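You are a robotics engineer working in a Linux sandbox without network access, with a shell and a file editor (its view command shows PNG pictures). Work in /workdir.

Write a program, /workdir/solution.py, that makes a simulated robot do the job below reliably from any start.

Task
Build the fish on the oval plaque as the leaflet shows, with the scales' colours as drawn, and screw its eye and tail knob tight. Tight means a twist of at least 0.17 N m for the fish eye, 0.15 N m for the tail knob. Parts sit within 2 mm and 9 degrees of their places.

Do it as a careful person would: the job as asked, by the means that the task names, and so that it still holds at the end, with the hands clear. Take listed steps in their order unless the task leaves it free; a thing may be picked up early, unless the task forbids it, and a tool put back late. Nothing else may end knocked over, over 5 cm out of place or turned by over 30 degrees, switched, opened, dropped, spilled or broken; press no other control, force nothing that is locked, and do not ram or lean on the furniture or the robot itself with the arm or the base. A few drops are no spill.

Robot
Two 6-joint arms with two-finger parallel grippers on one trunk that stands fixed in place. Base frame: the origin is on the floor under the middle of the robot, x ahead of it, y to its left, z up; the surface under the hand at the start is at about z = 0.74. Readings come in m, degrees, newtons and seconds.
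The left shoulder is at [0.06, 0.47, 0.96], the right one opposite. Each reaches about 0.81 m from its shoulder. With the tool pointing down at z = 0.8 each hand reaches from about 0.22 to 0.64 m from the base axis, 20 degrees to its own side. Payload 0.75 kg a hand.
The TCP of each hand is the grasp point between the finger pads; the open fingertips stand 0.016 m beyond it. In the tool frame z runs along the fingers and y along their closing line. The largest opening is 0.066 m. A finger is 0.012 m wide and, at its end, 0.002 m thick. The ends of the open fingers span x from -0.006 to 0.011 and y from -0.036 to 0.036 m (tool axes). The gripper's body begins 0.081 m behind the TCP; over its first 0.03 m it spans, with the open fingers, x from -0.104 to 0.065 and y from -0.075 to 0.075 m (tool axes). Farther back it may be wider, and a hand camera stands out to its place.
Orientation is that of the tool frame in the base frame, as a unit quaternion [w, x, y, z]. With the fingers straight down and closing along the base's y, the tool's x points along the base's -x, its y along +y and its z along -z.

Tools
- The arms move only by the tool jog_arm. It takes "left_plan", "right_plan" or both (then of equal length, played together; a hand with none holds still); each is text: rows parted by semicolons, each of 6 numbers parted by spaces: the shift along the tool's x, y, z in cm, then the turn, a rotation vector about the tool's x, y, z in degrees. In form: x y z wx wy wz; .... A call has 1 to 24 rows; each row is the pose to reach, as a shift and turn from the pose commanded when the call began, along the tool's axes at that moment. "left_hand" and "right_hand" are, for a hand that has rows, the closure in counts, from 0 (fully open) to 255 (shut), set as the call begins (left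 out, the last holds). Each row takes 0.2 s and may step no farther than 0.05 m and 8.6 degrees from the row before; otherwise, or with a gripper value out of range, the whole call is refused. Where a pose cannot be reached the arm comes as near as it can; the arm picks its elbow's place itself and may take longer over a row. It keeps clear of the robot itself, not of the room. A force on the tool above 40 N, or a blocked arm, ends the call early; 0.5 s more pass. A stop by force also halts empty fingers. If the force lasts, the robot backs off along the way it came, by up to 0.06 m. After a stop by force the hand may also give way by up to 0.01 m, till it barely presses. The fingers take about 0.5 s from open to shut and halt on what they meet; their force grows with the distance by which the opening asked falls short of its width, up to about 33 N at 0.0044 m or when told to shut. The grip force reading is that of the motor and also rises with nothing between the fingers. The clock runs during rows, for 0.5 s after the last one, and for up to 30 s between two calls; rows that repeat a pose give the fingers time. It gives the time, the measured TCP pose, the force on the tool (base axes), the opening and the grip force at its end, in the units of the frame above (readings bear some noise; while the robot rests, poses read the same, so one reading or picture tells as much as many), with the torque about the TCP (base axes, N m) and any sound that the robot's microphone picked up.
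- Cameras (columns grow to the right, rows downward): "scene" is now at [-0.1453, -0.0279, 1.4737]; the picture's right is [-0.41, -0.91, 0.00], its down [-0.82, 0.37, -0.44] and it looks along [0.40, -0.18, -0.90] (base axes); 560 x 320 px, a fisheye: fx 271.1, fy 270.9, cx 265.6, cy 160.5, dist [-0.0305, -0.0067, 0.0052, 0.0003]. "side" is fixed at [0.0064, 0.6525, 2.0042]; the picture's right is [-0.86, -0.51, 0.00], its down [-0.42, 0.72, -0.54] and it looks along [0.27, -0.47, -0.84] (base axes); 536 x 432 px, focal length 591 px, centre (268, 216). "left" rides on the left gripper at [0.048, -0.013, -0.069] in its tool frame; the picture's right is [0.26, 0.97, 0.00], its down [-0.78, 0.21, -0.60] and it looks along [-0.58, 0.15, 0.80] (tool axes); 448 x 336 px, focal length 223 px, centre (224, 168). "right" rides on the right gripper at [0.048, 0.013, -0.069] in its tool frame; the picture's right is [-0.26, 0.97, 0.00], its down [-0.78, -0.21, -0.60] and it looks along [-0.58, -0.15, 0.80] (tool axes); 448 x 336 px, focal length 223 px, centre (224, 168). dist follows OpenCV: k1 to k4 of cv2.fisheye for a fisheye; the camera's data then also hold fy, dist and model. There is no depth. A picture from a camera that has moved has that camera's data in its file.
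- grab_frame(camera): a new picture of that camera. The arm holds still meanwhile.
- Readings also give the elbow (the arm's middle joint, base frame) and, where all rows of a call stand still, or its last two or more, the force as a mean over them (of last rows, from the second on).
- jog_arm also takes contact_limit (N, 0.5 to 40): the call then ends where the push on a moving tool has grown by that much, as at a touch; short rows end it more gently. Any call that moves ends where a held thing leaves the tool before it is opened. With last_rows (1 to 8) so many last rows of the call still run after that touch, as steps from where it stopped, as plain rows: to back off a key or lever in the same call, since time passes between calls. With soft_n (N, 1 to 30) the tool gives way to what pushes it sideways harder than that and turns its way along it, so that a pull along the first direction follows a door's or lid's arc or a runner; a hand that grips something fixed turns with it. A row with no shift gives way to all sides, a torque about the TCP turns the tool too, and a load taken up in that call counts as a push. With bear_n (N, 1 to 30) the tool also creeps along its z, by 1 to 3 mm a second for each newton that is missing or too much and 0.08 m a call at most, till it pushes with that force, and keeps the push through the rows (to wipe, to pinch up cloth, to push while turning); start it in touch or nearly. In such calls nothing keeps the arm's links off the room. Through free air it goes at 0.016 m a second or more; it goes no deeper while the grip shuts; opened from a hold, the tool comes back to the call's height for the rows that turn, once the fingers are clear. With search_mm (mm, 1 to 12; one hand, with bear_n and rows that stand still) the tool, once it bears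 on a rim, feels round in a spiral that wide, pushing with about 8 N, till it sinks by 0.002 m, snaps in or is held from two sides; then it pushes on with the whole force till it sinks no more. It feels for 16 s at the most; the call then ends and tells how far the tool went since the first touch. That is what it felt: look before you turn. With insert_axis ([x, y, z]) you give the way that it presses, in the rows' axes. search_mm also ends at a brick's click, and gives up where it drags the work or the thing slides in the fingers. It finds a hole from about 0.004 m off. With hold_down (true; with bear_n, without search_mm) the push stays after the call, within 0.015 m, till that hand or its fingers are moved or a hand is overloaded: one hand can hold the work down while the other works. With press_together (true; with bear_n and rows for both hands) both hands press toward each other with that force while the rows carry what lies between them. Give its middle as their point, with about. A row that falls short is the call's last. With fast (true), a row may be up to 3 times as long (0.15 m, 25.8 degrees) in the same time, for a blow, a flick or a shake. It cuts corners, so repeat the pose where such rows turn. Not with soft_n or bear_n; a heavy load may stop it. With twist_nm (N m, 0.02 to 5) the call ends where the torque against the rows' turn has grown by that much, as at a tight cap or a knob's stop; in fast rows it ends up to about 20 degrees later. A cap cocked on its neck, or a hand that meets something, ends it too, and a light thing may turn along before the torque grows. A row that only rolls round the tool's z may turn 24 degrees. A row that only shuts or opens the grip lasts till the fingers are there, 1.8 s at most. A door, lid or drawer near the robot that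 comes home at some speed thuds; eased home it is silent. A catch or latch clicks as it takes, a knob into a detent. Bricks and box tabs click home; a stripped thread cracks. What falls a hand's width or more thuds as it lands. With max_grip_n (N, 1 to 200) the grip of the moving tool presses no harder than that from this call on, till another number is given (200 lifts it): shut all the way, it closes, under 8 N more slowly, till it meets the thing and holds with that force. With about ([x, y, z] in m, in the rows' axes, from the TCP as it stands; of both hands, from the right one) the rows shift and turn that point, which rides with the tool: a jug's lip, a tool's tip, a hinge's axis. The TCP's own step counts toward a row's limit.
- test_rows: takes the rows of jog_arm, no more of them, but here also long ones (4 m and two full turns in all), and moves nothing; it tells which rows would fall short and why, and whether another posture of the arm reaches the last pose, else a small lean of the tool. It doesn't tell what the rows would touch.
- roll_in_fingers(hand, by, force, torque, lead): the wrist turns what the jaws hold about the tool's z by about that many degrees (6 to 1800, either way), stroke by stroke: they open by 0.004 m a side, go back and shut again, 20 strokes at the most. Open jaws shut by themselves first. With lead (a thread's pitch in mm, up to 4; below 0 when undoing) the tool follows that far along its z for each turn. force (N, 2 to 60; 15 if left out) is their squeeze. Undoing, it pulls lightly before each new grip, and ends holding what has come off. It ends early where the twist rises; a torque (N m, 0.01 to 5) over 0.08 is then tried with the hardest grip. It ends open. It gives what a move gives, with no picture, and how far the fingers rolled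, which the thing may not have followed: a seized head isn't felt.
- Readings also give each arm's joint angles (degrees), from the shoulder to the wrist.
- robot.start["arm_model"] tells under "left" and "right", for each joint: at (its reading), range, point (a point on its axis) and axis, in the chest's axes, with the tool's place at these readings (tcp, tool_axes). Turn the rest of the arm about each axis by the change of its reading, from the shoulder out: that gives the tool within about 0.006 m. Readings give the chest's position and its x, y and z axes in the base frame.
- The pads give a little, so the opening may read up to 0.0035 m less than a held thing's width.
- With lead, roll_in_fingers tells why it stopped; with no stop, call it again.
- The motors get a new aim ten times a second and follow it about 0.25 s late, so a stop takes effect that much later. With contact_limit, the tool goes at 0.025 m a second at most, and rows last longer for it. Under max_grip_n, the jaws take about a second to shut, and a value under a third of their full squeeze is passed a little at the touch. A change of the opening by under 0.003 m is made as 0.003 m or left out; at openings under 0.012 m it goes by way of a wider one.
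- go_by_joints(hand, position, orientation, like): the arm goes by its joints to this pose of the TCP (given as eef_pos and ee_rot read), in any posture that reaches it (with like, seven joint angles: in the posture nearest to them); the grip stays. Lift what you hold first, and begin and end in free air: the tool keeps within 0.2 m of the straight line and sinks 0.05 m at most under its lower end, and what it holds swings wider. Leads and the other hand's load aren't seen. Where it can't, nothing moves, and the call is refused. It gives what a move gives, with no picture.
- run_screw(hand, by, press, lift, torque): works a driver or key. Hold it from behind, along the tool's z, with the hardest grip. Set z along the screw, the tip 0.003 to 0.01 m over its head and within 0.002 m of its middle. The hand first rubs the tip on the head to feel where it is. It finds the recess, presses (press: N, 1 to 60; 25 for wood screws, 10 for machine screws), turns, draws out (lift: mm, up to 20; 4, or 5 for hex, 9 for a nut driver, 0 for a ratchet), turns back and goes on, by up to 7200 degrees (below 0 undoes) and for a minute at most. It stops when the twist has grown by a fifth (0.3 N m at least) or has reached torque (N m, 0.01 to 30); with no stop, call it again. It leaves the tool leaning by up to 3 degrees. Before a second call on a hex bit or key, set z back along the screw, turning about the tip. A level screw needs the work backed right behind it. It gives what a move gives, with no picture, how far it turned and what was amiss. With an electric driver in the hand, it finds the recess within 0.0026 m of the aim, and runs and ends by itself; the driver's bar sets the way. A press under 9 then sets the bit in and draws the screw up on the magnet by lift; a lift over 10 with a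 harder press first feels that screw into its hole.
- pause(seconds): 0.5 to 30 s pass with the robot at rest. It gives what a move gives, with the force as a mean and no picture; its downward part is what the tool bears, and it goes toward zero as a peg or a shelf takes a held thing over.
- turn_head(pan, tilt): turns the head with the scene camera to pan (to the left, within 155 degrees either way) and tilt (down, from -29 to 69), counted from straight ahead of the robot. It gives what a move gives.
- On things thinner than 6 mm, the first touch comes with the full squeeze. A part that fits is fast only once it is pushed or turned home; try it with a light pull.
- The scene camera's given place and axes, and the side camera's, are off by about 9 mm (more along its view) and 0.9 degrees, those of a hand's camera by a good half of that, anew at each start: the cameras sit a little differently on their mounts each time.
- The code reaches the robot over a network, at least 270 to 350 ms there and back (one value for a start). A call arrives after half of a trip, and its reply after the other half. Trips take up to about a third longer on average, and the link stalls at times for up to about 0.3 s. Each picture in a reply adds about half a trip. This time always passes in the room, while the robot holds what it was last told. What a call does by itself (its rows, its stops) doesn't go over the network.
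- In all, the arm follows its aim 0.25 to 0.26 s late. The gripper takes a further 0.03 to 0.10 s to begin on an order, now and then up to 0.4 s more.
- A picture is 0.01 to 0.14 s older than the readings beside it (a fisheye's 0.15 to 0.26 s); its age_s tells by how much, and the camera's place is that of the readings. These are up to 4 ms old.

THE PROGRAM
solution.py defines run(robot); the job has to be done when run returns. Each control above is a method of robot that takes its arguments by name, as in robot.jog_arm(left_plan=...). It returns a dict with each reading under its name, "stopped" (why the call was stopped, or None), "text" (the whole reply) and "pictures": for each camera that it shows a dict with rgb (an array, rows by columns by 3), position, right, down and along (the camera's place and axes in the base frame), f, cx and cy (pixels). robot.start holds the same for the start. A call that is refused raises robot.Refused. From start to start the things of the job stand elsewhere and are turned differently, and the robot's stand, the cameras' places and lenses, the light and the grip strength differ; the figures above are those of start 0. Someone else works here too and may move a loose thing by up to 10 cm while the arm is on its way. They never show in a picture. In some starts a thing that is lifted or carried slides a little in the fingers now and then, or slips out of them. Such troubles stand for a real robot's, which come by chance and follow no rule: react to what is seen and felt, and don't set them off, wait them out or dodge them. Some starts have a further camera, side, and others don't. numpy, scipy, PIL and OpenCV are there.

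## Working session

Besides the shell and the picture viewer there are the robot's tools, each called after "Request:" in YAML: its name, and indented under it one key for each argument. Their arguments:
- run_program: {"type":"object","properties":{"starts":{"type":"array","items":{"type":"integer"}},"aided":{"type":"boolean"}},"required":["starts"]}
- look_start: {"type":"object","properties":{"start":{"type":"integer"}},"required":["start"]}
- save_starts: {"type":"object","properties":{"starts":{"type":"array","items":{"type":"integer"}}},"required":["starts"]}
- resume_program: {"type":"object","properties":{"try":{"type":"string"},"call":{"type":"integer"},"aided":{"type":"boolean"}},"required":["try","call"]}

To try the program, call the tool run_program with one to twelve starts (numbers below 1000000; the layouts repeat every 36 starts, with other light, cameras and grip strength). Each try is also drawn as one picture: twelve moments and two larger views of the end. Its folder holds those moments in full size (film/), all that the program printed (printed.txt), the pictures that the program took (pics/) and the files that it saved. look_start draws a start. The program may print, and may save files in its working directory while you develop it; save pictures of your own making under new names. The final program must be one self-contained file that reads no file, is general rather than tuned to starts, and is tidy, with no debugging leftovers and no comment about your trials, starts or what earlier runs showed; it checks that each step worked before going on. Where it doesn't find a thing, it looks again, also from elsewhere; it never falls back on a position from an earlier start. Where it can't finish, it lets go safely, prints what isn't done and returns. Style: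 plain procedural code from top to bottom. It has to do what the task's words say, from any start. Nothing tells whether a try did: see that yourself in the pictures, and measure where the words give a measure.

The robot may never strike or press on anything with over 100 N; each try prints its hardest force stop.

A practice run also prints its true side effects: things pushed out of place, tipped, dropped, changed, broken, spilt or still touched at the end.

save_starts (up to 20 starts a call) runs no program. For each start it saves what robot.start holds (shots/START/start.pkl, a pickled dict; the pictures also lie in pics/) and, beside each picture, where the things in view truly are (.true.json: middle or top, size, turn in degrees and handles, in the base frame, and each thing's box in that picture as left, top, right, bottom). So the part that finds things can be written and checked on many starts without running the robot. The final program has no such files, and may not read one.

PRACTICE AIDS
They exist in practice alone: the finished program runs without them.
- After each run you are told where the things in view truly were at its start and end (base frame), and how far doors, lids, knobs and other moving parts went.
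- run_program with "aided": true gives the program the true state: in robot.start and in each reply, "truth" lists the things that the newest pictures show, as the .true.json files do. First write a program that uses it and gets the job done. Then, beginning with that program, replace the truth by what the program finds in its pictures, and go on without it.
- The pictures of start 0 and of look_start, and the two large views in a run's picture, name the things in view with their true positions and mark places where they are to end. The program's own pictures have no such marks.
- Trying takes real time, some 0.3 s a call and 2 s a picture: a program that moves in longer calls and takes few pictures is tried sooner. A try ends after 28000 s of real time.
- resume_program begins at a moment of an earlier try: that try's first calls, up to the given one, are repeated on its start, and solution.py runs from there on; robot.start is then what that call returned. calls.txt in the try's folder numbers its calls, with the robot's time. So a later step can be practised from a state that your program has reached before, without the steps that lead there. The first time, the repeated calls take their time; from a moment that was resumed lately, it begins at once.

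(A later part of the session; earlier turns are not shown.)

View /workdir/v/a.png

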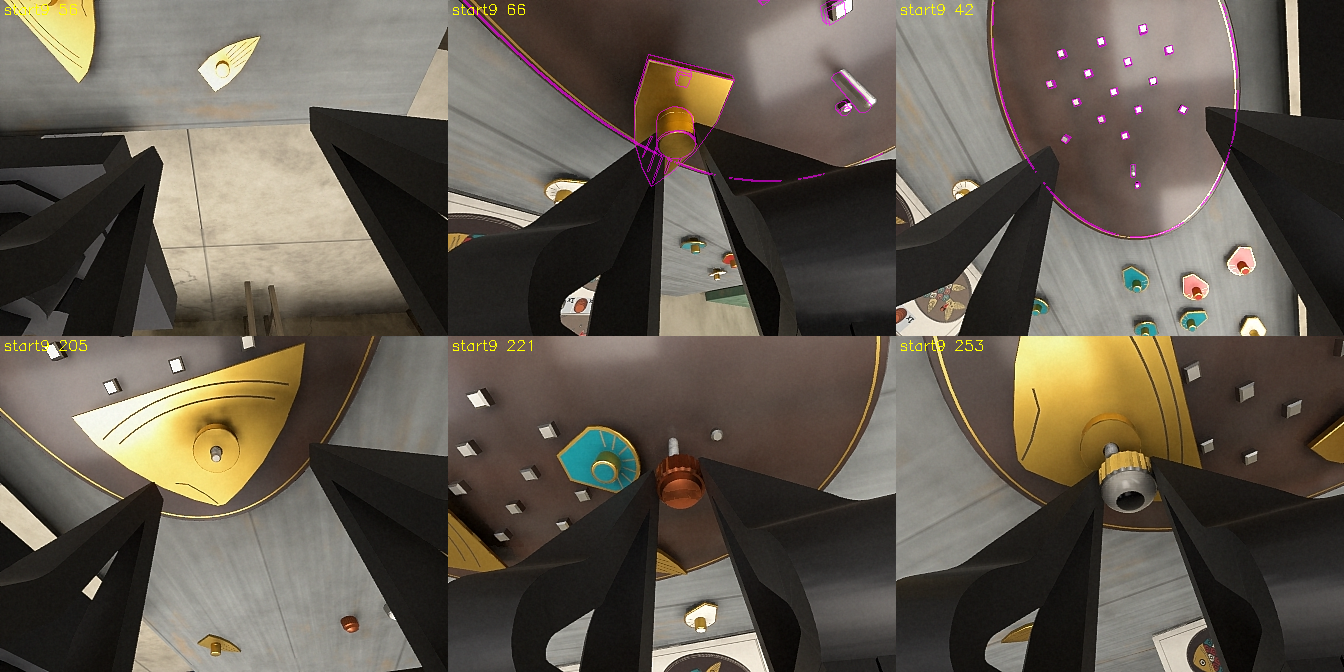

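```bash
cd /workdir && wc -l src/*.py && cat mk.sh && cat src/10_geo.py src/15_kin.py src/20_shapes.py
```

```text
   90 src/10_geo.py
   50 src/15_kin.py
  150 src/20_shapes.py
  116 src/30_fit.py
   57 src/35_fingers.py
   93 src/40_filter.py
  174 src/45_detect.py
  178 src/50_move.py
  185 src/55_survey.py
   91 src/60_plan.py
  150 src/70_handle.py
   60 src/80_task.py
 1394 total
#!/bin/bash
# usage: mk.sh [experiment]
cd /workdir
(echo "import os; os.environ['OPENBLAS_NUM_THREADS']='1'"; cat src/*.py $1 dev/wrap.py) > solution.py
python3 -m py_compile solution.py
"""Builds the fish on the oval plaque and screws its tail knob and eye tight."""
from types import SimpleNamespace as Record

import cv2
import numpy as np
from scipy.ndimage import map_coordinates, median_filter, minimum_filter1d
from scipy.spatial.transform import Rotation

cv2.setNumThreads(1)
MM = 0.001
DEG = np.pi / 180
TABLE_Z = 0.74
HANDS = ("left", "right")


# ---------------------------------------------------------------- geometry

def rot(vector):
    return cv2.Rodrigues(np.array(vector, float))[0]


def rotvec(R):
    return Rotation.from_matrix(R).as_rotvec()


def rot_z(degrees):
    return rot([0, 0, degrees * DEG])


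def pose(R=np.eye(3), p=(0, 0, 0)):
    T = np.eye(4)
    T[:3, :3], T[:3, 3] = R, p
    return T


def shift(x, y, z):
    return pose(p=(x, y, z))


def inv(T):
    return pose(T[:3, :3].T, -T[:3, :3].T @ T[:3, 3])


def apply(T, points):
    return np.asarray(points) @ T[:3, :3].T + T[:3, 3]


def nudge(x):
    """The pose for a shift and a rotation vector."""
    return pose(rot(x[3:]), x[:3])


def gap(A, B):
    """The nudge that leads from A to B, in A's axes."""
    D = inv(A) @ B
    return np.r_[D[:3, 3], rotvec(D[:3, :3])]


def carried_to(T):
    """The matrix that turns a small nudge of a frame into that of a frame at T in it."""
    R = T[:3, :3].T
    return np.block([[R, R @ np.cross(T[:3, 3], np.eye(3))], [np.zeros((3, 3)), R]])


def tilt_of(T):
    return np.arccos(np.clip(T[2, 2], -1, 1)) / DEG


def yaw_of(T):
    return np.arctan2(T[1, 0] - T[0, 1], T[0, 0] + T[1, 1]) / DEG


def wrap(degrees):
    return (degrees + 180) % 360 - 180


def norm(v):
    return np.linalg.norm(v, axis=-1)


def from_axes(axes, p):
    u, _, vt = np.linalg.svd(np.array(axes, float).T)
    return pose(u @ vt, p)


def tool_axes(heading, pitch=0, roll=0):
    """Fingers down, leaning by pitch toward the heading; with no roll the camera trails."""
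    return rot_z(heading) @ rot([0, -pitch * DEG, 0]) @ np.diag([-1., 1, -1]) @ rot_z(-roll)


# ---------------------------------------------------------------- the arms' kinematics

SHOULDER = {"left": np.array([0.06, 0.47, 0.96]), "right": np.array([0.06, -0.47, 0.96])}
JOINT_SIGNS = {"left": np.array([-1, 1, 1, -1, 1, -1]), "right": np.ones(6)}
JOINT_AXES = np.eye(3)[[2, 1, 1, 2, 1, 2]]
LINKS = np.array([[0, 0, 0], [0.05955, 0, 0.3], [0, 0, 0.3], [0, 0, 0], [0, 0, 0], [0, 0, 0.2]])


def joint_frames(hand, q):
    frames = [pose(p=SHOULDER[hand])]
    for axis, link, angle in zip(JOINT_AXES, LINKS, q):
        frames.append(frames[-1] @ pose(rot(axis * angle * DEG)) @ pose(p=link))
    return frames


def forward(hand, q):
    return joint_frames(hand, q)[-1]


def inverse(hand, T):
    """Joint angles in degrees, elbow up, for one tool pose or a stack of them."""
    x, y, z = np.moveaxis(T[..., :3, 3] - LINKS[5, 2] * T[..., :3, 2] - SHOULDER[hand], -1, 0)
    upper, fore, span = norm(LINKS[1]), norm(LINKS[2]), np.sqrt(x * x + y * y + z * z)
    crook = np.arctan2(LINKS[1, 0], LINKS[1, 2])
    bend = np.arccos(np.clip((span ** 2 - upper ** 2 - fore ** 2) / (2 * upper * fore), -1, 1))
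    pan = np.arctan2(y, x)
    lean = np.arctan2(np.hypot(x, y), z) - np.arctan2(fore * np.sin(bend), upper + fore * np.cos(bend))
    forearm = Rotation.from_euler("ZY", np.c_[pan.ravel(), (lean + bend).ravel()]).as_matrix()
    W = np.swapaxes(forearm, 1, 2).reshape(T[..., :3, :3].shape) @ T[..., :3, :3]
    wrist = [np.arctan2(W[..., 1, 2], W[..., 0, 2]), np.arccos(np.clip(W[..., 2, 2], -1, 1)),
             np.arctan2(W[..., 2, 1], -W[..., 2, 0])]
    return np.stack([pan, lean - crook, bend + crook] + wrist, -1) / DEG


def sag_levers(hand, q):
    """The lever of the hand's weight about each joint."""
    frames = joint_frames(hand, q)
    mass = apply(frames[-1], [0, 0, -0.1])
    return np.array([-np.cross(F[:3, :3] @ axis, mass - F[:3, 3])[2] for F, axis in zip(frames, JOINT_AXES)])


def read_joints(reading, hand):
    """Joint angles from a reading, made finer by the tool's position."""
    q = np.delete(reading[hand + "_joint angles"], 2) * JOINT_SIGNS[hand]
    frames = joint_frames(hand, q)
    tcp = frames[-1][:3, 3]
    J = np.array([np.cross(F[:3, :3] @ axis, tcp - F[:3, 3]) for F, axis in zip(frames, JOINT_AXES)]).T
    return q + np.linalg.pinv(J) @ (np.array(reading[hand + "_eef_pos"]) - tcp) / DEG


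# ---------------------------------------------------------------- the kit's shapes, in mm
#
# A shape is a list of labelled faces, painted in their order. A part's frame lies under its
# knob or boss; the plaque's lies under its middle peg, with x toward the fish's head.

PLAQUE_TOP, PEG_TOP, SOCKET_X = 15.6, 21.3, 2.7
OVAL_MIDDLE = np.array([-12, 0, 0]) * MM
TAIL_STUD, TAIL_PIN = (-83.5, 0, 42), (-106.4, 0)
HEAD_STUD, HEAD_PIN = (93.4, 9, 48), (114.2, -8)
FIN_PEGS = [(-34, 64, 130), (-34, -64, -130)]
LEAFLET_COLUMNS = [["teal"], ["red", "red"], ["white", "teal", "white"], ["teal", "red", "red", "teal"],
                   ["red", "white", "red"]]
SCALE_PEGS = [(23 * i - 46, 20 * (len(column) - 1) - 40 * j, colour)
              for i, column in enumerate(LEAFLET_COLUMNS) for j, colour in enumerate(column)]


def polar(radius, degrees):
    return np.array([radius * np.cos(degrees * DEG), radius * np.sin(degrees * DEG)]).T


def circle(radius, x=0, y=0, corners=24):
    return polar(1, np.arange(corners) * 360 / corners) * radius + [x, y]


def mirrored(half):
    return np.r_[half, np.array(half)[::-1] * [1, -1]]


def level(outline, z, slope=0):
    outline = np.array(outline, float)
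    return np.c_[outline, z - slope * outline[:, 0]]


def face(label, outline, z, slope=0):
    return [(label, level(outline, z, slope), False)]


def wall(label, outline, low, high, slope=0):
    return [(label, np.r_[level(outline, low, slope), level(outline, high, slope)], True)]


def turned(label, rings, x=0, y=0):
    return [(label, np.concatenate([level(circle(radius, x, y), z) for radius, z in rings]), True)]


def strokes(label, lines, width, z, slope=0):
    faces = []
    for line in lines:
        for a, b in zip(np.array(line, float), np.array(line, float)[1:]):
            side = (b - a)[::-1] * [1, -1] * width / 2 / norm(b - a)
            faces += face(label, [a + side, b + side, b - side, a - side], z, slope)
    return faces


def both_sides(lines):
    return [np.array(line) * [1, side] for line in lines for side in (1, -1)]


def make_shape(faces):
    ends = np.cumsum([len(points) for _, points, _ in faces])
    points = np.concatenate([points for _, points, _ in faces]) * MM
    return Record(points=points, radius=norm(points[:, :2]).max(), labels=max(f[0] for f in faces),
                  faces=[(f[0], slice(end - len(f[1]), end), f[2]) for f, end in zip(faces, ends)])


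def make_kind(name, faces, outline, height, grip_width=0, tip_height=0):
    """grip_width is that of the knob or boss; tip_height is where the fingertips go on it."""
    return Record(name=name, shape=make_shape(faces), outline=outline * MM, height=height * MM,
                  area=cv2.contourArea(outline.astype(np.float32)) * MM * MM,
                  grip_width=grip_width * MM, tip_height=tip_height * MM)


def scale_kind():
    rim, enamel = [mirrored(np.r_[[[26.5 - w, 7.7 - 0.6 * w]],
                                  polar(1, np.linspace(89, 180, 7)) * [18.5 - w, 19 - w] + [2.85, 0]]) for w in (0, 1.5)]
    ribs = [polar(np.array([10, 17]), 180 + 22.5 * k) + [2.85, 0] for k in range(-3, 4)]
    stem = np.r_[level(circle(6.2), 10.2, 0.14), level(circle(6.2), 20.1)]
    faces = (wall(1, rim, 9.1, 10.2, 0.14) + face(2, rim, 10.2, 0.14) + face(3, enamel, 10.2, 0.14)
             + strokes(4, ribs, 0.4, 10.2, 0.14) + [(5, stem, True)] + face(6, circle(6.2), 20.1)
             + face(7, circle(4.8), 21))
    return make_kind("scale", faces, rim, 21, 12.5, 13.5)


def fin_kind():
    outline = mirrored([(-23.7, 15.7), (-4, 17.7), (16, 14.7), (36, 7.7), (51.2, 0)])
    lines = both_sides([[(11, 0), (47.5, 0)], [(11, 4), (36.6, 4.8)], [(11, 8), (25.6, 9.6)]])
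    faces = (wall(1, outline, 0.5, 3.9) + face(2, outline, 3.9) + strokes(3, lines, 0.3, 3.9)
             + turned(4, [(7.55, 3.9), (7.55, 17.5)]) + face(5, circle(7.55), 17.5) + face(6, circle(7.25), 18))
    return make_kind("fin", faces, outline, 18, 15, 7.5)


def tail_kind():
    outline = mirrored([(26.7, 10.8), (-4.9, 17.8), (-25.2, 38), (-49.2, 50.9), (-76.8, 57.8), (-66, 31.2),
                        (-53.2, 13.3), (-37, 0)])
    lines = both_sides([[(-14.9, 21.4), (-51.2, 47.9)], [(-16.8, 16.4), (-71.8, 54.4)],
                        [(-22.3, 13.5), (-64.7, 36.2)], [(-28.9, 9.2), (-56.4, 22)]])
    faces = (face(1, outline, 1) + face(2, outline, 4.7) + strokes(3, lines, 0.3, 4.7) + face(4, circle(3.4, -23.1), 4.7)
             + turned(5, [(10.55, 4.7), (10.55, 15.2)]) + face(6, circle(10.55), 15.2) + face(7, circle(10.4), 16)
             + face(8, circle(2.85), 16))
    return make_kind("tail", faces, outline, 16, 21.5, 7.5)


def head_kind():
    outline = mirrored([(-38.6, 65.85), (-20.8, 62.3), (-0.8, 51.4), (19.2, 35.4), (35, 17.6), (44.8, 2.8)]) - [0, 9]
    t = np.linspace(-1, 1, 9)
    lines = [np.c_[12 * t * t - 34.55, 56.7 * t - 9], np.c_[10.25 * t * t - 27.6, 48.6 * t - 9],
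             [(43.3, -11), (34, -16.4), (21.2, -26.8), (18.2, -34.6)]]
    faces = (wall(1, outline, 13.5, 16.9) + face(2, outline, 16.9) + strokes(3, lines, 0.4, 16.9)
             + turned(4, [(13.9, 16.9), (13.9, 24.3)]) + face(5, circle(13.9), 24.3) + face(6, circle(13.6), 25.2)
             + face(7, circle(3.3), 25.2))
    return make_kind("head", faces, outline, 25.2, 28, 19)


def knob_kind():
    faces = (turned(1, [(10.4, 1), (10.4, 11.2)]) + face(2, circle(10.4), 11.2) + turned(3, [(8, 11.4), (8, 15.2)])
             + turned(4, [(7.8, 15.2), (4, 16)]))
    return make_kind("tail knob", faces, circle(11.5), 16, 21, 3.5)


def eye_kind():
    faces = (turned(1, [(11.2, 1), (11.2, 12.7)]) + face(2, circle(11.2), 12.7)
             + turned(3, [(10.5, 14.6), (9.5, 16.8), (5, 19)]) + face(4, circle(5.25), 19))
    return make_kind("eye", faces, circle(11.5), 20, 23, 3.5)


def oval(a, b):
    return circle(np.array([a, b]), OVAL_MIDDLE[0] / MM, 0, 96)


def peg_faces():
    faces = []
    corners = np.array([45, 135, 225, 315])
    pegs = [(polar(1.414, corners), x, y) for x, y, _ in SCALE_PEGS]
    pegs += [(polar(1.414, corners + turn), x, y) for x, y, turn in FIN_PEGS]
    pegs += [(circle(0.87, corners=12), x, y) for x, y in (TAIL_PIN, HEAD_PIN)]
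    for unit, x, y in pegs:
        faces += wall(2, unit * 2.9 + [x, y], 15.4, 19.4) + face(3, unit * 2.9 + [x, y], 19.4)
        faces += face(4, unit * 2.68 + [x, y], 21.3)
    for x, y, top in (TAIL_STUD, HEAD_STUD):
        faces += turned(5, [(2.2, 15.4), (2.2, top - 1), (1.3, top + 0.3)], x, y)
    return faces


SCALE, FIN, TAIL, HEAD, KNOB, EYE = scale_kind(), fin_kind(), tail_kind(), head_kind(), knob_kind(), eye_kind()
PLAQUE = make_kind("plaque", face(1, oval(169.5, 119.4), 16) + face(0, oval(168.7, 118.6), 16) + peg_faces(),
                   oval(175, 124.5), 48)
PEGS = make_shape(peg_faces())
BOARD = make_shape(wall(1, oval(174, 124), 0, PLAQUE_TOP) + face(2, oval(170, 120), 16) + face(3, oval(168, 118), 16))
```

```bash
cd /workdir && cat src/30_fit.py src/35_fingers.py src/40_filter.py
```

```text
# ---------------------------------------------------------------- fitting a shape to a picture

def project(view, points):
    return view.f * points[..., :2] / np.maximum(points[..., 2:], 0.01) + view.centre


def paint(view, shape, T, corner=0, size=None, zoom=1):
    """The shape's label at each pixel of a zoomed window of the view."""
    spots = np.round(((project(view, apply(T, shape.points)) - corner + 0.5) * zoom - 0.5) * 16).astype(np.int32)
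    labels = np.zeros(view.rgb.shape[:2] if size is None else size[::-1], np.uint8)
    for label, span, hull in shape.faces:
        cv2.fillPoly(labels, [cv2.convexHull(spots[span]) if hull else spots[span]], label, 8, 4)
    return labels


def blur(image, sigma):
    return cv2.GaussianBlur(image, (0, 0), sigma).reshape(image.shape)


def grow(mask, pixels):
    disc = cv2.getStructuringElement(cv2.MORPH_ELLIPSE, (2 * pixels + 1, 2 * pixels + 1))
    return cv2.dilate(mask.astype(np.uint8), disc) > 0


def shrink(image, step):
    h, w = image.shape[0] // step, image.shape[1] // step
    return cv2.resize(image[:h * step, :w * step].astype(np.float32), (w, h), interpolation=cv2.INTER_AREA)


def detail(window, image):
    """The fine structure of an image at the window's usable pixels."""
    masked = image * window.mask
    return (blur(masked, window.fine)[window.used] / window.fine_sum
            - blur(masked, 3 * window.fine)[window.used] / window.wide_sum)


def open_window(view, shape, T, step, fine, free):
    """The picture round the shape, shrunk by step and smoothed by fine; None if too little shows."""
    clear = shrink(free, step) > 0.9
    usable = clear & grow(paint(view, shape, T, 0, clear.shape[::-1], 1 / step), int(2 + 3 * fine))
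    if usable.sum() < 60:
        return None
    x, y, w, h = cv2.boundingRect(usable.astype(np.uint8))
    used = np.nonzero(usable[y:y + h, x:x + w])
    mask = usable[y:y + h, x:x + w, None].astype(np.float32)
    window = Record(corner=np.array([x, y]) * step, size=np.array([w, h]), step=step, fine=fine, used=used,
                    mask=mask, fine_sum=blur(mask, fine)[used], wide_sum=blur(mask, 3 * fine)[used])
    window.seen = detail(window, shrink(view.rgb, step)[y:y + h, x:x + w])
    return window


def coverage(view, window, shape, T):
    """For each pixel of the window, the share that each label covers."""
    labels = paint(view, shape, T, window.corner, window.size * 4, 4 / window.step)
    shares = [cv2.resize(cv2.compare(labels, label + 1, cv2.CMP_EQ), window.size, interpolation=cv2.INTER_AREA)
              for label in range(shape.labels)]
    return np.dstack(shares).astype(np.float32) / 255


def drawn(view, window, image):
    return detail(window, blur(image, view.softness / window.step))


def local_mean(window, values):
    image = np.zeros(window.mask.shape, np.float32)
    image[window.used] = values.sum(1, keepdims=True)
    side = 2 * int(8 * window.fine) + 1
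    return cv2.blur(cv2.blur(image, (side, side)), (side, side))[window.used][:, None]


def tint(window, basis, weights):
    """The labels' colours and the local glare that explain the window best, and what they leave."""
    weighted = basis.T * weights
    colours = np.linalg.solve(weighted @ basis + 1e-2 * np.eye(len(weighted)), weighted @ window.seen)
    model = basis @ colours
    floor = 0.1 * (model ** 2).sum(1).mean() + 1e-6
    glare = (local_mean(window, model * window.seen) + floor) / (local_mean(window, model ** 2) + floor)
    glare = np.clip(glare, 0.3, 2.5)
    return colours.astype(np.float32), glare, window.seen - glare * model


def fit_shape(view, shape, T0, spread, levels, start=None, free=None):
    """Moves the shape from its expected pose T0 in the camera's frame till it matches the picture.

    spread is the covariance of that pose. The result holds the pose, the share of the picture's
    detail that it explains and the information that the picture gives; None if it is out of view.
    """
    free = view.free if free is None else free
    x = np.zeros(6) if start is None else gap(T0, start)
    prior = np.linalg.inv(spread)
    for step, fine in levels:
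        window = open_window(view, shape, T0 @ nudge(x), step, fine, free)
        if window is None:
            return None
        weights = np.ones(len(window.seen), np.float32)
        probes = step * fine * norm(T0[:3, 3]) / view.f * np.r_[1, 1, 1, np.ones(3) * 1.5 / shape.radius]
        for turn in range(8):
            basis = drawn(view, window, coverage(view, window, shape, T0 @ nudge(x)))
            colours, glare, left = tint(window, basis, weights)
            misfit = (left ** 2).sum(1)
            weights = 1 / (1 + misfit / (4 * misfit.mean() + 1e-6))
            if turn % 4 == 0:
                changes = [coverage(view, window, shape, T0 @ nudge(x + d))
                           - coverage(view, window, shape, T0 @ nudge(x - d)) for d in np.diag(probes)]
                slopes = np.array([(glare * drawn(view, window, c @ colours)).ravel() for c in changes])
                slopes = slopes / (2 * probes[:, None])
            weighted = slopes * np.repeat(weights, 3) / (40 * fine ** 2 * (weights * misfit).mean() + 1e-6)
            information = weighted @ slopes.T
            change = np.linalg.solve(information + prior, weighted @ left.ravel() - prior @ x)
            x += change
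            if np.abs(change / probes).max() < 0.1:
                break
    score = 1 - misfit.sum() / ((window.seen ** 2).sum() + 1e-6)
    return Record(T=T0 @ nudge(x), x=x, information=information, score=score, strain=x @ prior @ x)


# ---------------------------------------------------------------- the hand in its own camera

def finger_edges(width):
    """Points and directions along the straight edges of both fingertips, in the tool's frame."""
    front, rear = np.array([8.32, 0, 16.14]), np.array([-1.41, 0, 16.14])
    edges = [([14.51, 14.76, -13.86], front + [0, 2.16, 0], np.linspace(0, 0.93, 10)),
             (front, rear, np.linspace(0.2, 0.8, 6)),
             (rear, [-12.01, 2.87, -13.86], np.linspace(0.07, 1.3, 12))]
    points, directions = [], []
    for side in (1, -1):
        for a, b, shares in edges:
            a, b = (np.array([a, b]) * MM + [0, width / 2, 0]) * [1, side, 1]
            points += [a + (b - a) * share for share in shares]
            directions += [(b - a) * side] * len(shares)
    return np.array(points), np.array(directions)


def fit_mount(views, nominal):
    """The camera's true pose on the hand, from the outline of the open fingers."""
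    view = views[0]
    grey = np.percentile([blur(v.rgb.mean(2), 0.7) for v in views], 70, axis=0)
    points, directions = finger_edges(view.width)
    sigmas = np.repeat([0.003, 0.005], 3)
    x = np.zeros(6)
    for reach in (30, 20, 12, 8, 5, 3, 3, 2, 2, 2):
        T = inv(nominal @ nudge(x * sigmas))
        spots = project(view, apply(T, points))
        along = project(view, apply(T, points + directions * 1e-3)) - spots
        across = along[:, ::-1] * [-1, 1] / norm(along)[:, None]
        offsets = np.arange(-reach - 1, reach + 1.01, 0.125)
        probes = spots[:, None] + across[:, None] * offsets[:, None]
        profile = map_coordinates(np.minimum(grey, 70) if reach > 3 else grey, probes.T[::-1], mode="nearest").T
        rise = profile[:, 12:-4] - profile[:, 4:-12]
        best = rise.argmax(1)
        good = (rise.max(1) > (3 if reach > 3 else 8)) & (best > 0) & (best < rise.shape[1] - 1)
        edge = spots + across * offsets[8:-8][best, None]
        for _ in range(3):
            tries = [inv(nominal @ nudge((x + d) * sigmas)) for d in np.r_[[np.zeros(6)], np.eye(6) * 1e-4]]
            errors = np.array([((project(view, apply(T, points)) - edge) * across).sum(1)[good] for T in tries])
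            errors /= 0.15 * reach
            slopes = (errors[1:] - errors[0]) / 1e-4
            weighted = slopes / (1 + errors[0] ** 2)
            x -= np.linalg.solve(weighted @ slopes.T + np.eye(6), weighted @ errors[0] + x)
    return nominal @ nudge(x * sigmas)


def finger_mask(view, mount):
    """The pixels that the fingers hide."""
    blade = np.array([[8.4, 0, 16.2], [8.4, 2.2, 16.2], [-1.5, 0, 16.2], [-1.5, 2.2, 16.2],
                      [24, 0, -56], [24, 33, -56], [-26, 5, -56], [-26, 33, -56]])
    loop = np.array([[17, 17, -24], [17, 28, -24], [20, 38, -33], [20, 100, -58], [30, 100, -65],
                     [30, 3, -65], [-90, 3, -65], [-90, 100, -65], [-20, 17, -24]])
    faces = [(1, (piece + [0, view.width / MM / 2, 0]) * [1, side, 1], True)
             for side in (1, -1) for piece in (blade, loop)]
    return grow(paint(view, make_shape(faces), inv(mount)), 3)


# ---------------------------------------------------------------- what is known of arms and things
#
# One Kalman filter holds each arm's errors and each thing's pose. An arm has six joint offsets,
# six give-ways under the hand's weight, six joint errors that hold only near one posture and
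# a shift of the fingers on the wrist.

ARM_SIGMAS = np.r_[1, 0.6, 0.6, 2.5, 2.5, 2.5, 0.01, 1, 1.5, 1.5, 2, 0.01,
                   0.1, 0.1, 0.1, 0.35, 0.35, 0.2, MM, MM, MM]
ARM_MEANS = np.r_[np.zeros(9), 7.7, 2.5, np.zeros(10)]
ARM_SLOTS = {"left": np.arange(21), "right": np.arange(21, 42)}


def new_filter():
    return Record(x=np.tile(ARM_MEANS, 2), P=np.diag(np.tile(ARM_SIGMAS, 2) ** 2),
                  posture={hand: np.zeros(6) for hand in HANDS})


def likeness(known, hand, q):
    return np.exp(-0.5 * (((q - known.posture[hand]) / 25) ** 2).sum())


def true_tool(known, hand, q, errors=None):
    """Where the tool truly is when the joints read q."""
    e = known.x[ARM_SLOTS[hand]] if errors is None else errors
    bent = q + e[:6] + e[6:12] * sag_levers(hand, q) + e[12:18] * likeness(known, hand, q)
    return forward(hand, bent) @ pose(p=e[18:])


def reading_for(known, hand, T):
    """The pose that the arm reads when the tool truly is at T."""
    read = T
    for _ in range(4):
        q = inverse(hand, read)
        read = forward(hand, q) @ inv(true_tool(known, hand, q)) @ T
    return read


def variances(sideways, turn, height, tilt):
    """The covariance of a pose with these standard deviations, in m and degrees."""
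    return np.diag(np.array([sideways, sideways, height, tilt * DEG, tilt * DEG, turn * DEG]) ** 2)


def loosen(known, thing, sideways, turn, height=0.4 * MM, tilt=0.3):
    """Forgets a thing's pose but for these standard deviations."""
    if thing.slots is None:
        thing.slots = np.arange(6) + len(known.P)
        known.P = np.pad(known.P, (0, 6))
    known.P[thing.slots] = known.P[:, thing.slots] = 0
    known.P[np.ix_(thing.slots, thing.slots)] = variances(sideways, turn, height, tilt)


def jostle(known, thing, sideways, turn):
    """Allows for a thing having slid on the table by about this much."""
    known.P[np.ix_(thing.slots, thing.slots)] += variances(sideways, turn, 0, 0)


def enter_view(known, view):
    """Lets the posture's own errors fade as far as the arm has moved since its last picture."""
    slots, keep = ARM_SLOTS[view.hand][12:18], 0.95 * likeness(known, view.hand, view.q)
    known.x[slots] *= keep
    known.P[slots] *= keep
    known.P[:, slots] *= keep
    known.P[slots, slots] += (1 - keep ** 2) * ARM_SIGMAS[12:18] ** 2
    known.posture[view.hand] = view.q


def camera_pose(known, view, errors=None):
    return true_tool(known, view.hand, view.q, errors) @ view.mount


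def expect(known, view, thing, seat=np.eye(4), play=variances(0.2 * MM, 0.1, 0.2 * MM, 0.1)):
    """The pose in the camera's frame of a thing, or of a part that has some play on a seat of it,
    with its covariance and its slopes by the filter's state."""
    slots = ARM_SLOTS[view.hand]
    T = inv(camera_pose(known, view)) @ thing.T @ seat
    H = np.zeros((6, len(known.P)))
    H[:, thing.slots] = carried_to(seat)
    for slot, d in zip(slots, np.eye(len(slots)) * 1e-4):
        H[:, slot] = gap(T, inv(camera_pose(known, view, known.x[slots] + d)) @ thing.T @ seat) / 1e-4
    return Record(T=T, H=H, play=play, spread=H @ known.P @ H.T + play)


def absorb(known, things, expected, fit):
    """Updates the filter and all things in it with one fit."""
    link = known.P @ expected.H.T
    change = link @ np.linalg.solve(expected.spread, fit.x)
    known.P -= link @ fit.information @ np.linalg.solve(np.eye(6) + expected.spread @ fit.information, link.T)
    known.P = (known.P + known.P.T) / 2
    known.x += change[:len(known.x)]
    for thing in things:
        thing.T = thing.T @ nudge(change[thing.slots])
```

```bash
cd /workdir && cat src/45_detect.py src/50_move.py
```

```text
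# ---------------------------------------------------------------- finding things in a picture

CELL = 0.002
GRID_X, GRID_Y = np.arange(0.16, 0.82, CELL), np.arange(-1.04, 0.62, CELL)
GRID = np.stack(np.meshgrid(GRID_X, GRID_Y, [TABLE_Z + 0.01], indexing="ij"), -1)[:, :, 0].astype(np.float32)
ON_TABLE = np.diag(np.array([0.008, 0.008, 0.008, 0.05, 0.05, 0.3]) ** 2)
LEAST_SCORES = {("scale", "teal"): 0.66, ("scale", "red"): 0.68, ("scale", "white"): 0.8, ("fin", "brass"): 0.6,
                ("tail", "brass"): 0.6, ("head", "brass"): 0.6, ("tail knob", "red"): 0.5, ("eye", "white"): 0.75}


def cells_of(points):
    """Column and row in the table's grid."""
    return np.round((np.asarray(points)[..., 1::-1] - [GRID_Y[0], GRID_X[0]]) / CELL).astype(np.int32)


def footprint(kind, T):
    return apply(T, level(kind.outline, 0))[:, :2]


def footprint_map(things):
    cover = np.zeros(GRID.shape[:2], np.uint8)
    for thing in things:
        cv2.fillPoly(cover, [cells_of(footprint(thing.kind, thing.T))], 1)
    return cover > 0


def hues(rgb):
    """Redness and blueness, as logarithms of their share against green."""
    logs = np.log(rgb + 8)
    return logs[..., ::2] - logs[..., 1:2]


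def opened(mask, cells):
    return grow(~grow(~mask, cells), cells)


def closed(mask, cells):
    return ~grow(~grow(mask, cells), cells)


def from_above(view, camera):
    """The picture laid on the table's grid, and the cells that it shows."""
    points = apply(inv(camera).astype(np.float32), GRID)
    spots = project(view, points).astype(np.float32)
    steep = norm(points) < 2.2 * (camera[2, 3] - TABLE_Z)
    shown = (cv2.remap(view.free.astype(np.uint8), spots, None, cv2.INTER_NEAREST) > 0) & (points[..., 2] > 0.02)
    return cv2.remap(blur(view.rgb, 0.7), spots, None, cv2.INTER_LINEAR), shown & steep


def table_hue(tops):
    """The hue that most of the work area has in these views from above."""
    middle = (GRID[..., 0] > 0.2) & (GRID[..., 0] < 0.6) & (GRID[..., 1] > -0.75) & (GRID[..., 1] < 0.2)
    samples = np.concatenate([hues(rgb[shown & middle][::7]) for rgb, shown in tops])
    counts, reds, blues = np.histogram2d(*samples.T, bins=100, range=[[-0.5, 0.5]] * 2)
    i, j = np.unravel_index(blur(counts, 2).argmax(), counts.shape)
    return np.array([reds[i], blues[j]], np.float32) + 0.005


def sort_cells(view, camera, wood):
    """What each cell of the table's grid looks like in this view; wood is the table's hue."""
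    rgb, shown = from_above(view, camera)
    hue, light = hues(rgb) - wood, rgb.max(2)
    bare = shown & (norm(hue) < 0.07) & (light > 50)
    if bare.sum() < 100:
        bare = shown | ~shown.any()
    usual = np.median(light[bare]) + 1
    weight = shrink(bare & (np.abs(light / usual - 1) < 0.3), 4)
    local = (blur(shrink(light, 4) * weight, 5) + 0.01 * usual) / (blur(weight, 5) + 0.01)
    light = light / cv2.resize(local, light.shape[::-1])
    return Record(shown=shown, hue=hue, light=light,
                  table=shown & (norm(hue) < 0.16) & (light > 0.7) & (light < 1.2),
                  part=shown & ((norm(hue) > np.where(light > 0.7, 0.4, 0.7)) | (light > 1.25) | (hue[..., 0] < -0.2)),
                  board=shown & (light < 0.9) & (hue[..., 0] > 0.09) & (norm(hue) < 0.7),
                  paper=shown & (light > 1.25) & (norm(hue) < 0.3))


def blobs(mask, least, most):
    """The rows and columns of each patch whose area lies between these."""
    count, labels, stats, _ = cv2.connectedComponentsWithStats(mask.astype(np.uint8))
    for label in range(1, count):
        x, y, w, h, area = stats[label]
        if least < area * CELL ** 2 < most:
            yield np.argwhere(labels[y:y + h, x:x + w] == label) + [y, x]


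def match_outline(kind, blob, shown, turns, step=1):
    """For each turn, how well the kind's outline can cover the blob, and its pose for that."""
    half = int(norm(kind.outline).max() / CELL / step) + 2
    margin = 2 * half * step
    corner, size = blob.min(0) - margin, np.ptp(blob, axis=0) + 2 * margin
    inside = np.zeros(size, np.float32)
    inside[tuple((blob - corner).T)] = 1
    visible = np.pad(shown, margin)[corner[0] + margin:, corner[1] + margin:][:size[0], :size[1]]
    inside, visible = shrink(inside, step), shrink(visible, step)
    matches = []
    for turn in turns:
        stencil = np.zeros((2 * half + 1, 2 * half + 1), np.float32)
        outline = footprint(kind, pose(rot_z(turn)))[:, ::-1] / CELL / step + half
        cv2.fillPoly(stencil, [np.round(outline).astype(np.int32)], 1)
        hit, seen = (cv2.matchTemplate(image, stencil, cv2.TM_CCORR) for image in (inside, visible))
        overlap = hit / (inside.sum() + np.maximum(seen, 0.7 * stencil.sum()) - hit)
        cell = (np.array(np.unravel_index(overlap.argmax(), overlap.shape)) + half + 0.5) * step - 0.5 + corner
        matches.append((overlap.max(), pose(rot_z(turn), np.r_[cell * CELL + [GRID_X[0], GRID_Y[0]], TABLE_Z])))
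    peaks = [m for i, m in enumerate(matches) if m[0] >= max(matches[i - 1][0], matches[(i + 1) % len(turns)][0])]
    return sorted(peaks, key=lambda m: -m[0])


def levels_for(view, kind, T, coarse=True):
    """The steps of a fit, from coarse to fine, that suit the size of a part in the picture."""
    pixels = view.f * min(kind.shape.radius, 0.04) / norm(T[:3, 3])
    return [(step, 1.2) for step in (8, 4, 2) if (7 if coarse else 18) * step < pixels] + [(1, 1)]


def colour_of(view, kind, T, wood):
    """The name of the colour that a fitted part shows."""
    labels = paint(view, kind.shape, T)
    inside = ((labels == 3) | (labels == 7) if kind is SCALE else labels > 1) & view.free
    core = ~grow(~inside, 1)
    hue = hues(view.rgb[core if core.sum() > 12 else inside]) - wood
    if len(hue) < 4:
        return None
    red, blue = np.median(hue, axis=0)
    if red < -0.12:
        return "teal"
    if blue < -0.33 and red < -0.7 * blue:
        return "brass"
    return "red" if red + 0.5 * blue > 0.14 else "white"


def share_shown(view, kind, T):
    spots = np.round(project(view, apply(T, level(kind.outline, kind.tip_height)))).astype(int)
    inside = (spots >= 0).all(1) & (spots < view.free.shape[::-1]).all(1)
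    return view.free[spots[inside, 1], spots[inside, 0]].sum() / len(spots)


def find_parts(view, camera, cells, wood, kinds, skip):
    """The loose parts that a view shows outside the cells to skip, posed in the camera's frame."""
    found = []
    for blob in blobs(opened(closed(cells.part & ~skip, 2) & cells.shown, 1), 180e-6, 0.012):
        guesses = []
        for kind in kinds:
            if 0.45 < len(blob) * CELL ** 2 / kind.area < 2:
                turns = [0] if kind in (KNOB, EYE) else range(0, 360, 15)
                guesses += [(o, kind, inv(camera) @ T) for o, T in match_outline(kind, blob, cells.shown, turns)[:4]]
        fits = []
        for overlap, kind, T in guesses:
            if overlap > max(0.45, max(g[0] for g in guesses) - 0.12):
                fit = fit_shape(view, kind.shape, T, ON_TABLE, levels_for(view, kind, T))
                if fit and fit.strain < 16:
                    fit.kind, fit.colour = kind, colour_of(view, kind, fit.T, wood)
                    if fit.score > LEAST_SCORES.get((kind.name, fit.colour), 1):
                        fits.append(fit)
        best = max(fits, key=lambda f: f.score, default=None)
        if best and share_shown(view, best.kind, best.T) > (0.6 if best.colour == "brass" else 0.85):
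            found.append(best)
    return found


def find_plaque(view, camera, cells):
    """The plaque's fit in a view that shows most of it, else None."""
    fits = []
    for blob in blobs(opened(closed(opened(cells.board, 2), 6), 10), 0.02, 0.1):
        filled = cv2.fillConvexPoly(np.zeros(cells.shown.shape, np.uint8), cv2.convexHull(blob[:, ::-1].copy()), 1)
        overlap, T = match_outline(PLAQUE, np.argwhere((filled > 0) & cells.shown), cells.shown, range(0, 360, 10), 4)[0]
        rough = overlap > 0.6 and fit_shape(view, BOARD, inv(camera) @ T, 4 * ON_TABLE, [(8, 1.5), (4, 1.5), (2, 1.5)])
        for turn in (0, 180) if rough else ():
            T = rough.T @ shift(*OVAL_MIDDLE) @ pose(rot_z(turn)) @ shift(*-OVAL_MIDDLE)
            fit = fit_shape(view, PLAQUE.shape, T, ON_TABLE, [(2, 2), (2, 1.2), (1, 1)])
            pegs = fit and fit_shape(view, PEGS, fit.T, ON_TABLE / 1000, [(1, 1.2)])
            if pegs and min(fit.score, pegs.score) > 0.55:
                fits.append(fit)
    return max(fits, key=lambda f: f.score, default=None)


# ---------------------------------------------------------------- moving and looking

OPEN = 0.066
TRAVEL_Z = TABLE_Z + 0.097
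ROOMY_X = 0.39
PARKS = {"left": pose(tool_axes(0), [0.36, 0.47, 0.9]), "right": pose(tool_axes(0), [0.36, -0.47, 0.9])}
TRAIL_RISING = np.array([0.12, -0.22, -0.05, 0.2, 0.25, 0.15])
TRAIL_FALLING = np.array([-0.12, -1.75, -0.95, -0.2, -0.25, -0.15])
HAND_POINTS = np.array([[x, y * side, z] for side in (1, -1) for x, y, z in (
    (4, 20, 16), (20, 60, -25), (-25, 60, -25), (25, 75, -50), (-30, 75, -50), (75, 35, -60), (65, 75, -81),
    (-40, 75, -81), (-104, 40, -81), (-104, 40, -115), (80, 75, -130), (-60, 75, -180))]) * MM


def ask(job, control, **arguments):
    reply = getattr(job.robot, control)(**arguments)
    if "time" in reply:
        job.reading = reply
    return reply


def read_pose(job, arm):
    return forward(arm.hand, read_joints(job.reading, arm.hand))


def tool_pose(job, arm):
    return true_tool(job.known, arm.hand, read_joints(job.reading, arm.hand))


def opening(job, arm):
    return job.reading[arm.hand + "_width"]


def raised(T, height):
    return shift(0, 0, height) @ T


def at_height(T, z):
    return raised(T, z - T[2, 3])


def swing(job, arm, command):
    """Goes by the joints to a commanded pose in free air; False if the robot finds no way."""
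    x, y, z, w = Rotation.from_matrix(command[:3, :3]).as_quat()
    like = np.insert(inverse(arm.hand, command) * JOINT_SIGNS[arm.hand], 2, 0)
    try:
        reply = ask(job, "go_by_joints", hand=arm.hand, position=command[:3, 3].tolist(),
                    orientation=[float(v) for v in (w, x, y, z)], like=like.tolist())
    except job.robot.Refused:
        return False
    arm.command = read_pose(job, arm) if reply["stopped"] else command
    return True


def jog(job, arm, commands, width=None, **options):
    """Plays commanded poses, with rows put in where a step is long; False if the robot stopped."""
    if width is not None:
        options[arm.hand + "_hand"] = int(np.clip(round(255 * (1 - width / OPEN)), 0, 255))
    poses = []
    for A, B in zip([arm.command] + commands, commands):
        step = gap(A, B)
        count = int(max(norm(step[:3]) / 0.047, norm(step[3:]) / (8.3 * DEG))) + 1
        poses += [A @ nudge(step * (i + 1) / count) for i in range(count)]
    for batch in np.array_split(poses, (len(poses) + 23) // 24):
        rows = [gap(arm.command, T) * np.repeat([100, 1 / DEG], 3) for T in batch]
        plan = "; ".join(" ".join(f"{value:.4f}" for value in row) for row in rows)
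        if ask(job, "jog_arm", **{arm.hand + "_plan": plan}, **options)["stopped"]:
            arm.command = read_pose(job, arm)
            return False
        arm.command = batch[-1]
    return True


def set_fingers(job, arm, width, **options):
    jog(job, arm, [arm.command] * 2, width, **options)


def line(hand, start, end, stride):
    """Poses along a straight line; the tool turns as it would if each joint went straight."""
    a, b = inverse(hand, start), inverse(hand, end)
    marks = [forward(hand, a + (b - a) * i / 8) for i in range(9)]
    turn = sum(norm(gap(A, B)[3:]) for A, B in zip(marks, marks[1:]))
    count = int(max(norm(end[:3, 3] - start[:3, 3]) / stride, turn / (7.5 * DEG))) + 1
    return [pose(forward(hand, a + (b - a) * share)[:3, :3], start[:3, 3] + (end[:3, 3] - start[:3, 3]) * share)
            for share in np.arange(1, count + 1) / count]


def follow(job, arm, path, width=None, **options):
    """Takes the tool through true poses; each joint is led by as much as its friction makes it trail."""
    q = read_joints(job.reading, arm.hand)
    trail = np.clip(inverse(arm.hand, arm.command) - q, TRAIL_FALLING - 0.4, TRAIL_RISING + 0.4)
    commands = []
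    for T in path:
        move = inverse(arm.hand, reading_for(job.known, arm.hand, T)) - q
        taut = np.where(move > 0, np.maximum(trail, TRAIL_RISING - 0.05), np.minimum(trail, TRAIL_FALLING + 0.05))
        trail += (taut - trail) * np.clip(np.abs(move) / 0.15, 0, 1)
        trail += (np.where(move > 0, TRAIL_RISING, TRAIL_FALLING) - trail) * np.clip(np.abs(move) / 5, 0, 1)
        q = q + move
        commands.append(forward(arm.hand, q + trail))
    return jog(job, arm, commands, width, **options)


def steer(job, arm, T, width=None, stride=0.006, **options):
    """A short straight move till the tool truly is at T."""
    return follow(job, arm, line(arm.hand, tool_pose(job, arm), T, stride), width, **options)


def rise(job, arm, z=TRAVEL_Z):
    """Straight up, gently at first."""
    T = tool_pose(job, arm)
    heights = [h for h in (0.003, 0.007, 0.013, 0.022, 0.035, 0.055, 0.08) if T[2, 3] + h < z]
    return not heights or follow(job, arm, [raised(T, h) for h in heights] + [at_height(T, z)])


def clearance(job, points):
    """How far each point keeps from the leaflet and from the robot's stand."""
    x, y, z = np.moveaxis(points, -1, 0)
    columns = np.clip((y - GRID_Y[0]) / CELL, 0, len(GRID_Y) - 1).astype(int)
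    return np.minimum(job.leaflet[columns] + 0.24 * (z - TABLE_Z) - x, np.maximum(x - 0.174, z - 0.829))


def way_across(job, arm, start, end):
    """A path between two raised poses on which hand and load keep off the table, leaflet and stand."""
    body = HAND_POINTS if arm.load is None else np.r_[HAND_POINTS, apply(arm.held, level(arm.load.kind.outline, 0))]
    wanted = min([0.03] + [clearance(job, apply(T, body)).min() - 0.003 for T in (start, end)])
    near_start, near_end = (shift(ROOMY_X - T[0, 3], 0, 0) @ T for T in (start, end))
    paths = []
    for stops in ([], [near_start], [near_end], [near_start, near_end]):
        path = sum((line(arm.hand, A, B, 0.035) for A, B in zip([start] + stops, stops + [end])), [])
        path = [raised(T, max(0, TABLE_Z + 0.06 - apply(T, body)[:, 2].min())) for T in path]
        room = min(clearance(job, apply(T, body)).min() for T in path)
        reach = inverse(arm.hand, np.array(path))[:, 2].min() > 25
        paths.append((reach, min(room, wanted), -len(path), path))
        if reach and room >= wanted:
            break
    return max(paths, key=lambda entry: entry[:3])[3]


def travel(job, arm, T, width=None):
    """Up, across and down till the tool truly is at T. The joints rest best after a way down."""
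    if not rise(job, arm):
        return False
    over = at_height(T, max(TRAVEL_Z, T[2, 3] + 0.012))
    return follow(job, arm, way_across(job, arm, tool_pose(job, arm), over) + [over] + line(arm.hand, over, T, 0.012), width)


def park(job, arm):
    rise(job, arm)
    if norm(arm.command[:3, 3] - PARKS[arm.hand][:3, 3]) > 0.04:
        follow(job, arm, way_across(job, arm, tool_pose(job, arm), PARKS[arm.hand]))


def make_room(job, arm, *poses):
    """Parks the other arm if it is near these poses."""
    other, side = (job.arms["left"], 1) if arm.hand == "right" else (job.arms["right"], -1)
    if min(side * (other.command[1, 3] - T[1, 3]) for T in poses) < 0.3:
        park(job, other)


def look(job, arm):
    """A new picture of a hand's camera."""
    picture = ask(job, "grab_frame", camera=arm.hand)["pictures"][arm.hand]
    view = Record(rgb=picture["rgb"].astype(np.float32), f=picture["f"], softness=0.6, hand=arm.hand,
                  centre=np.array([picture["cx"], picture["cy"]]) - 0.5, width=opening(job, arm), mount=arm.mount,
                  q=inverse(arm.hand, stated_camera(picture) @ inv(arm.stated_mount)))
    view.free = ~finger_mask(view, arm.mount)
    enter_view(job.known, view)
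    return view


def stated_camera(picture):
    return from_axes([picture["right"], picture["down"], picture["along"]], picture["position"])


def aimed_at(arm, point, axes, distance):
    """The tool pose with these axes from which a point shows above the fingers."""
    return pose(axes, point - axes @ apply(arm.mount, np.array([0, -0.36, 0.93]) * distance))
```

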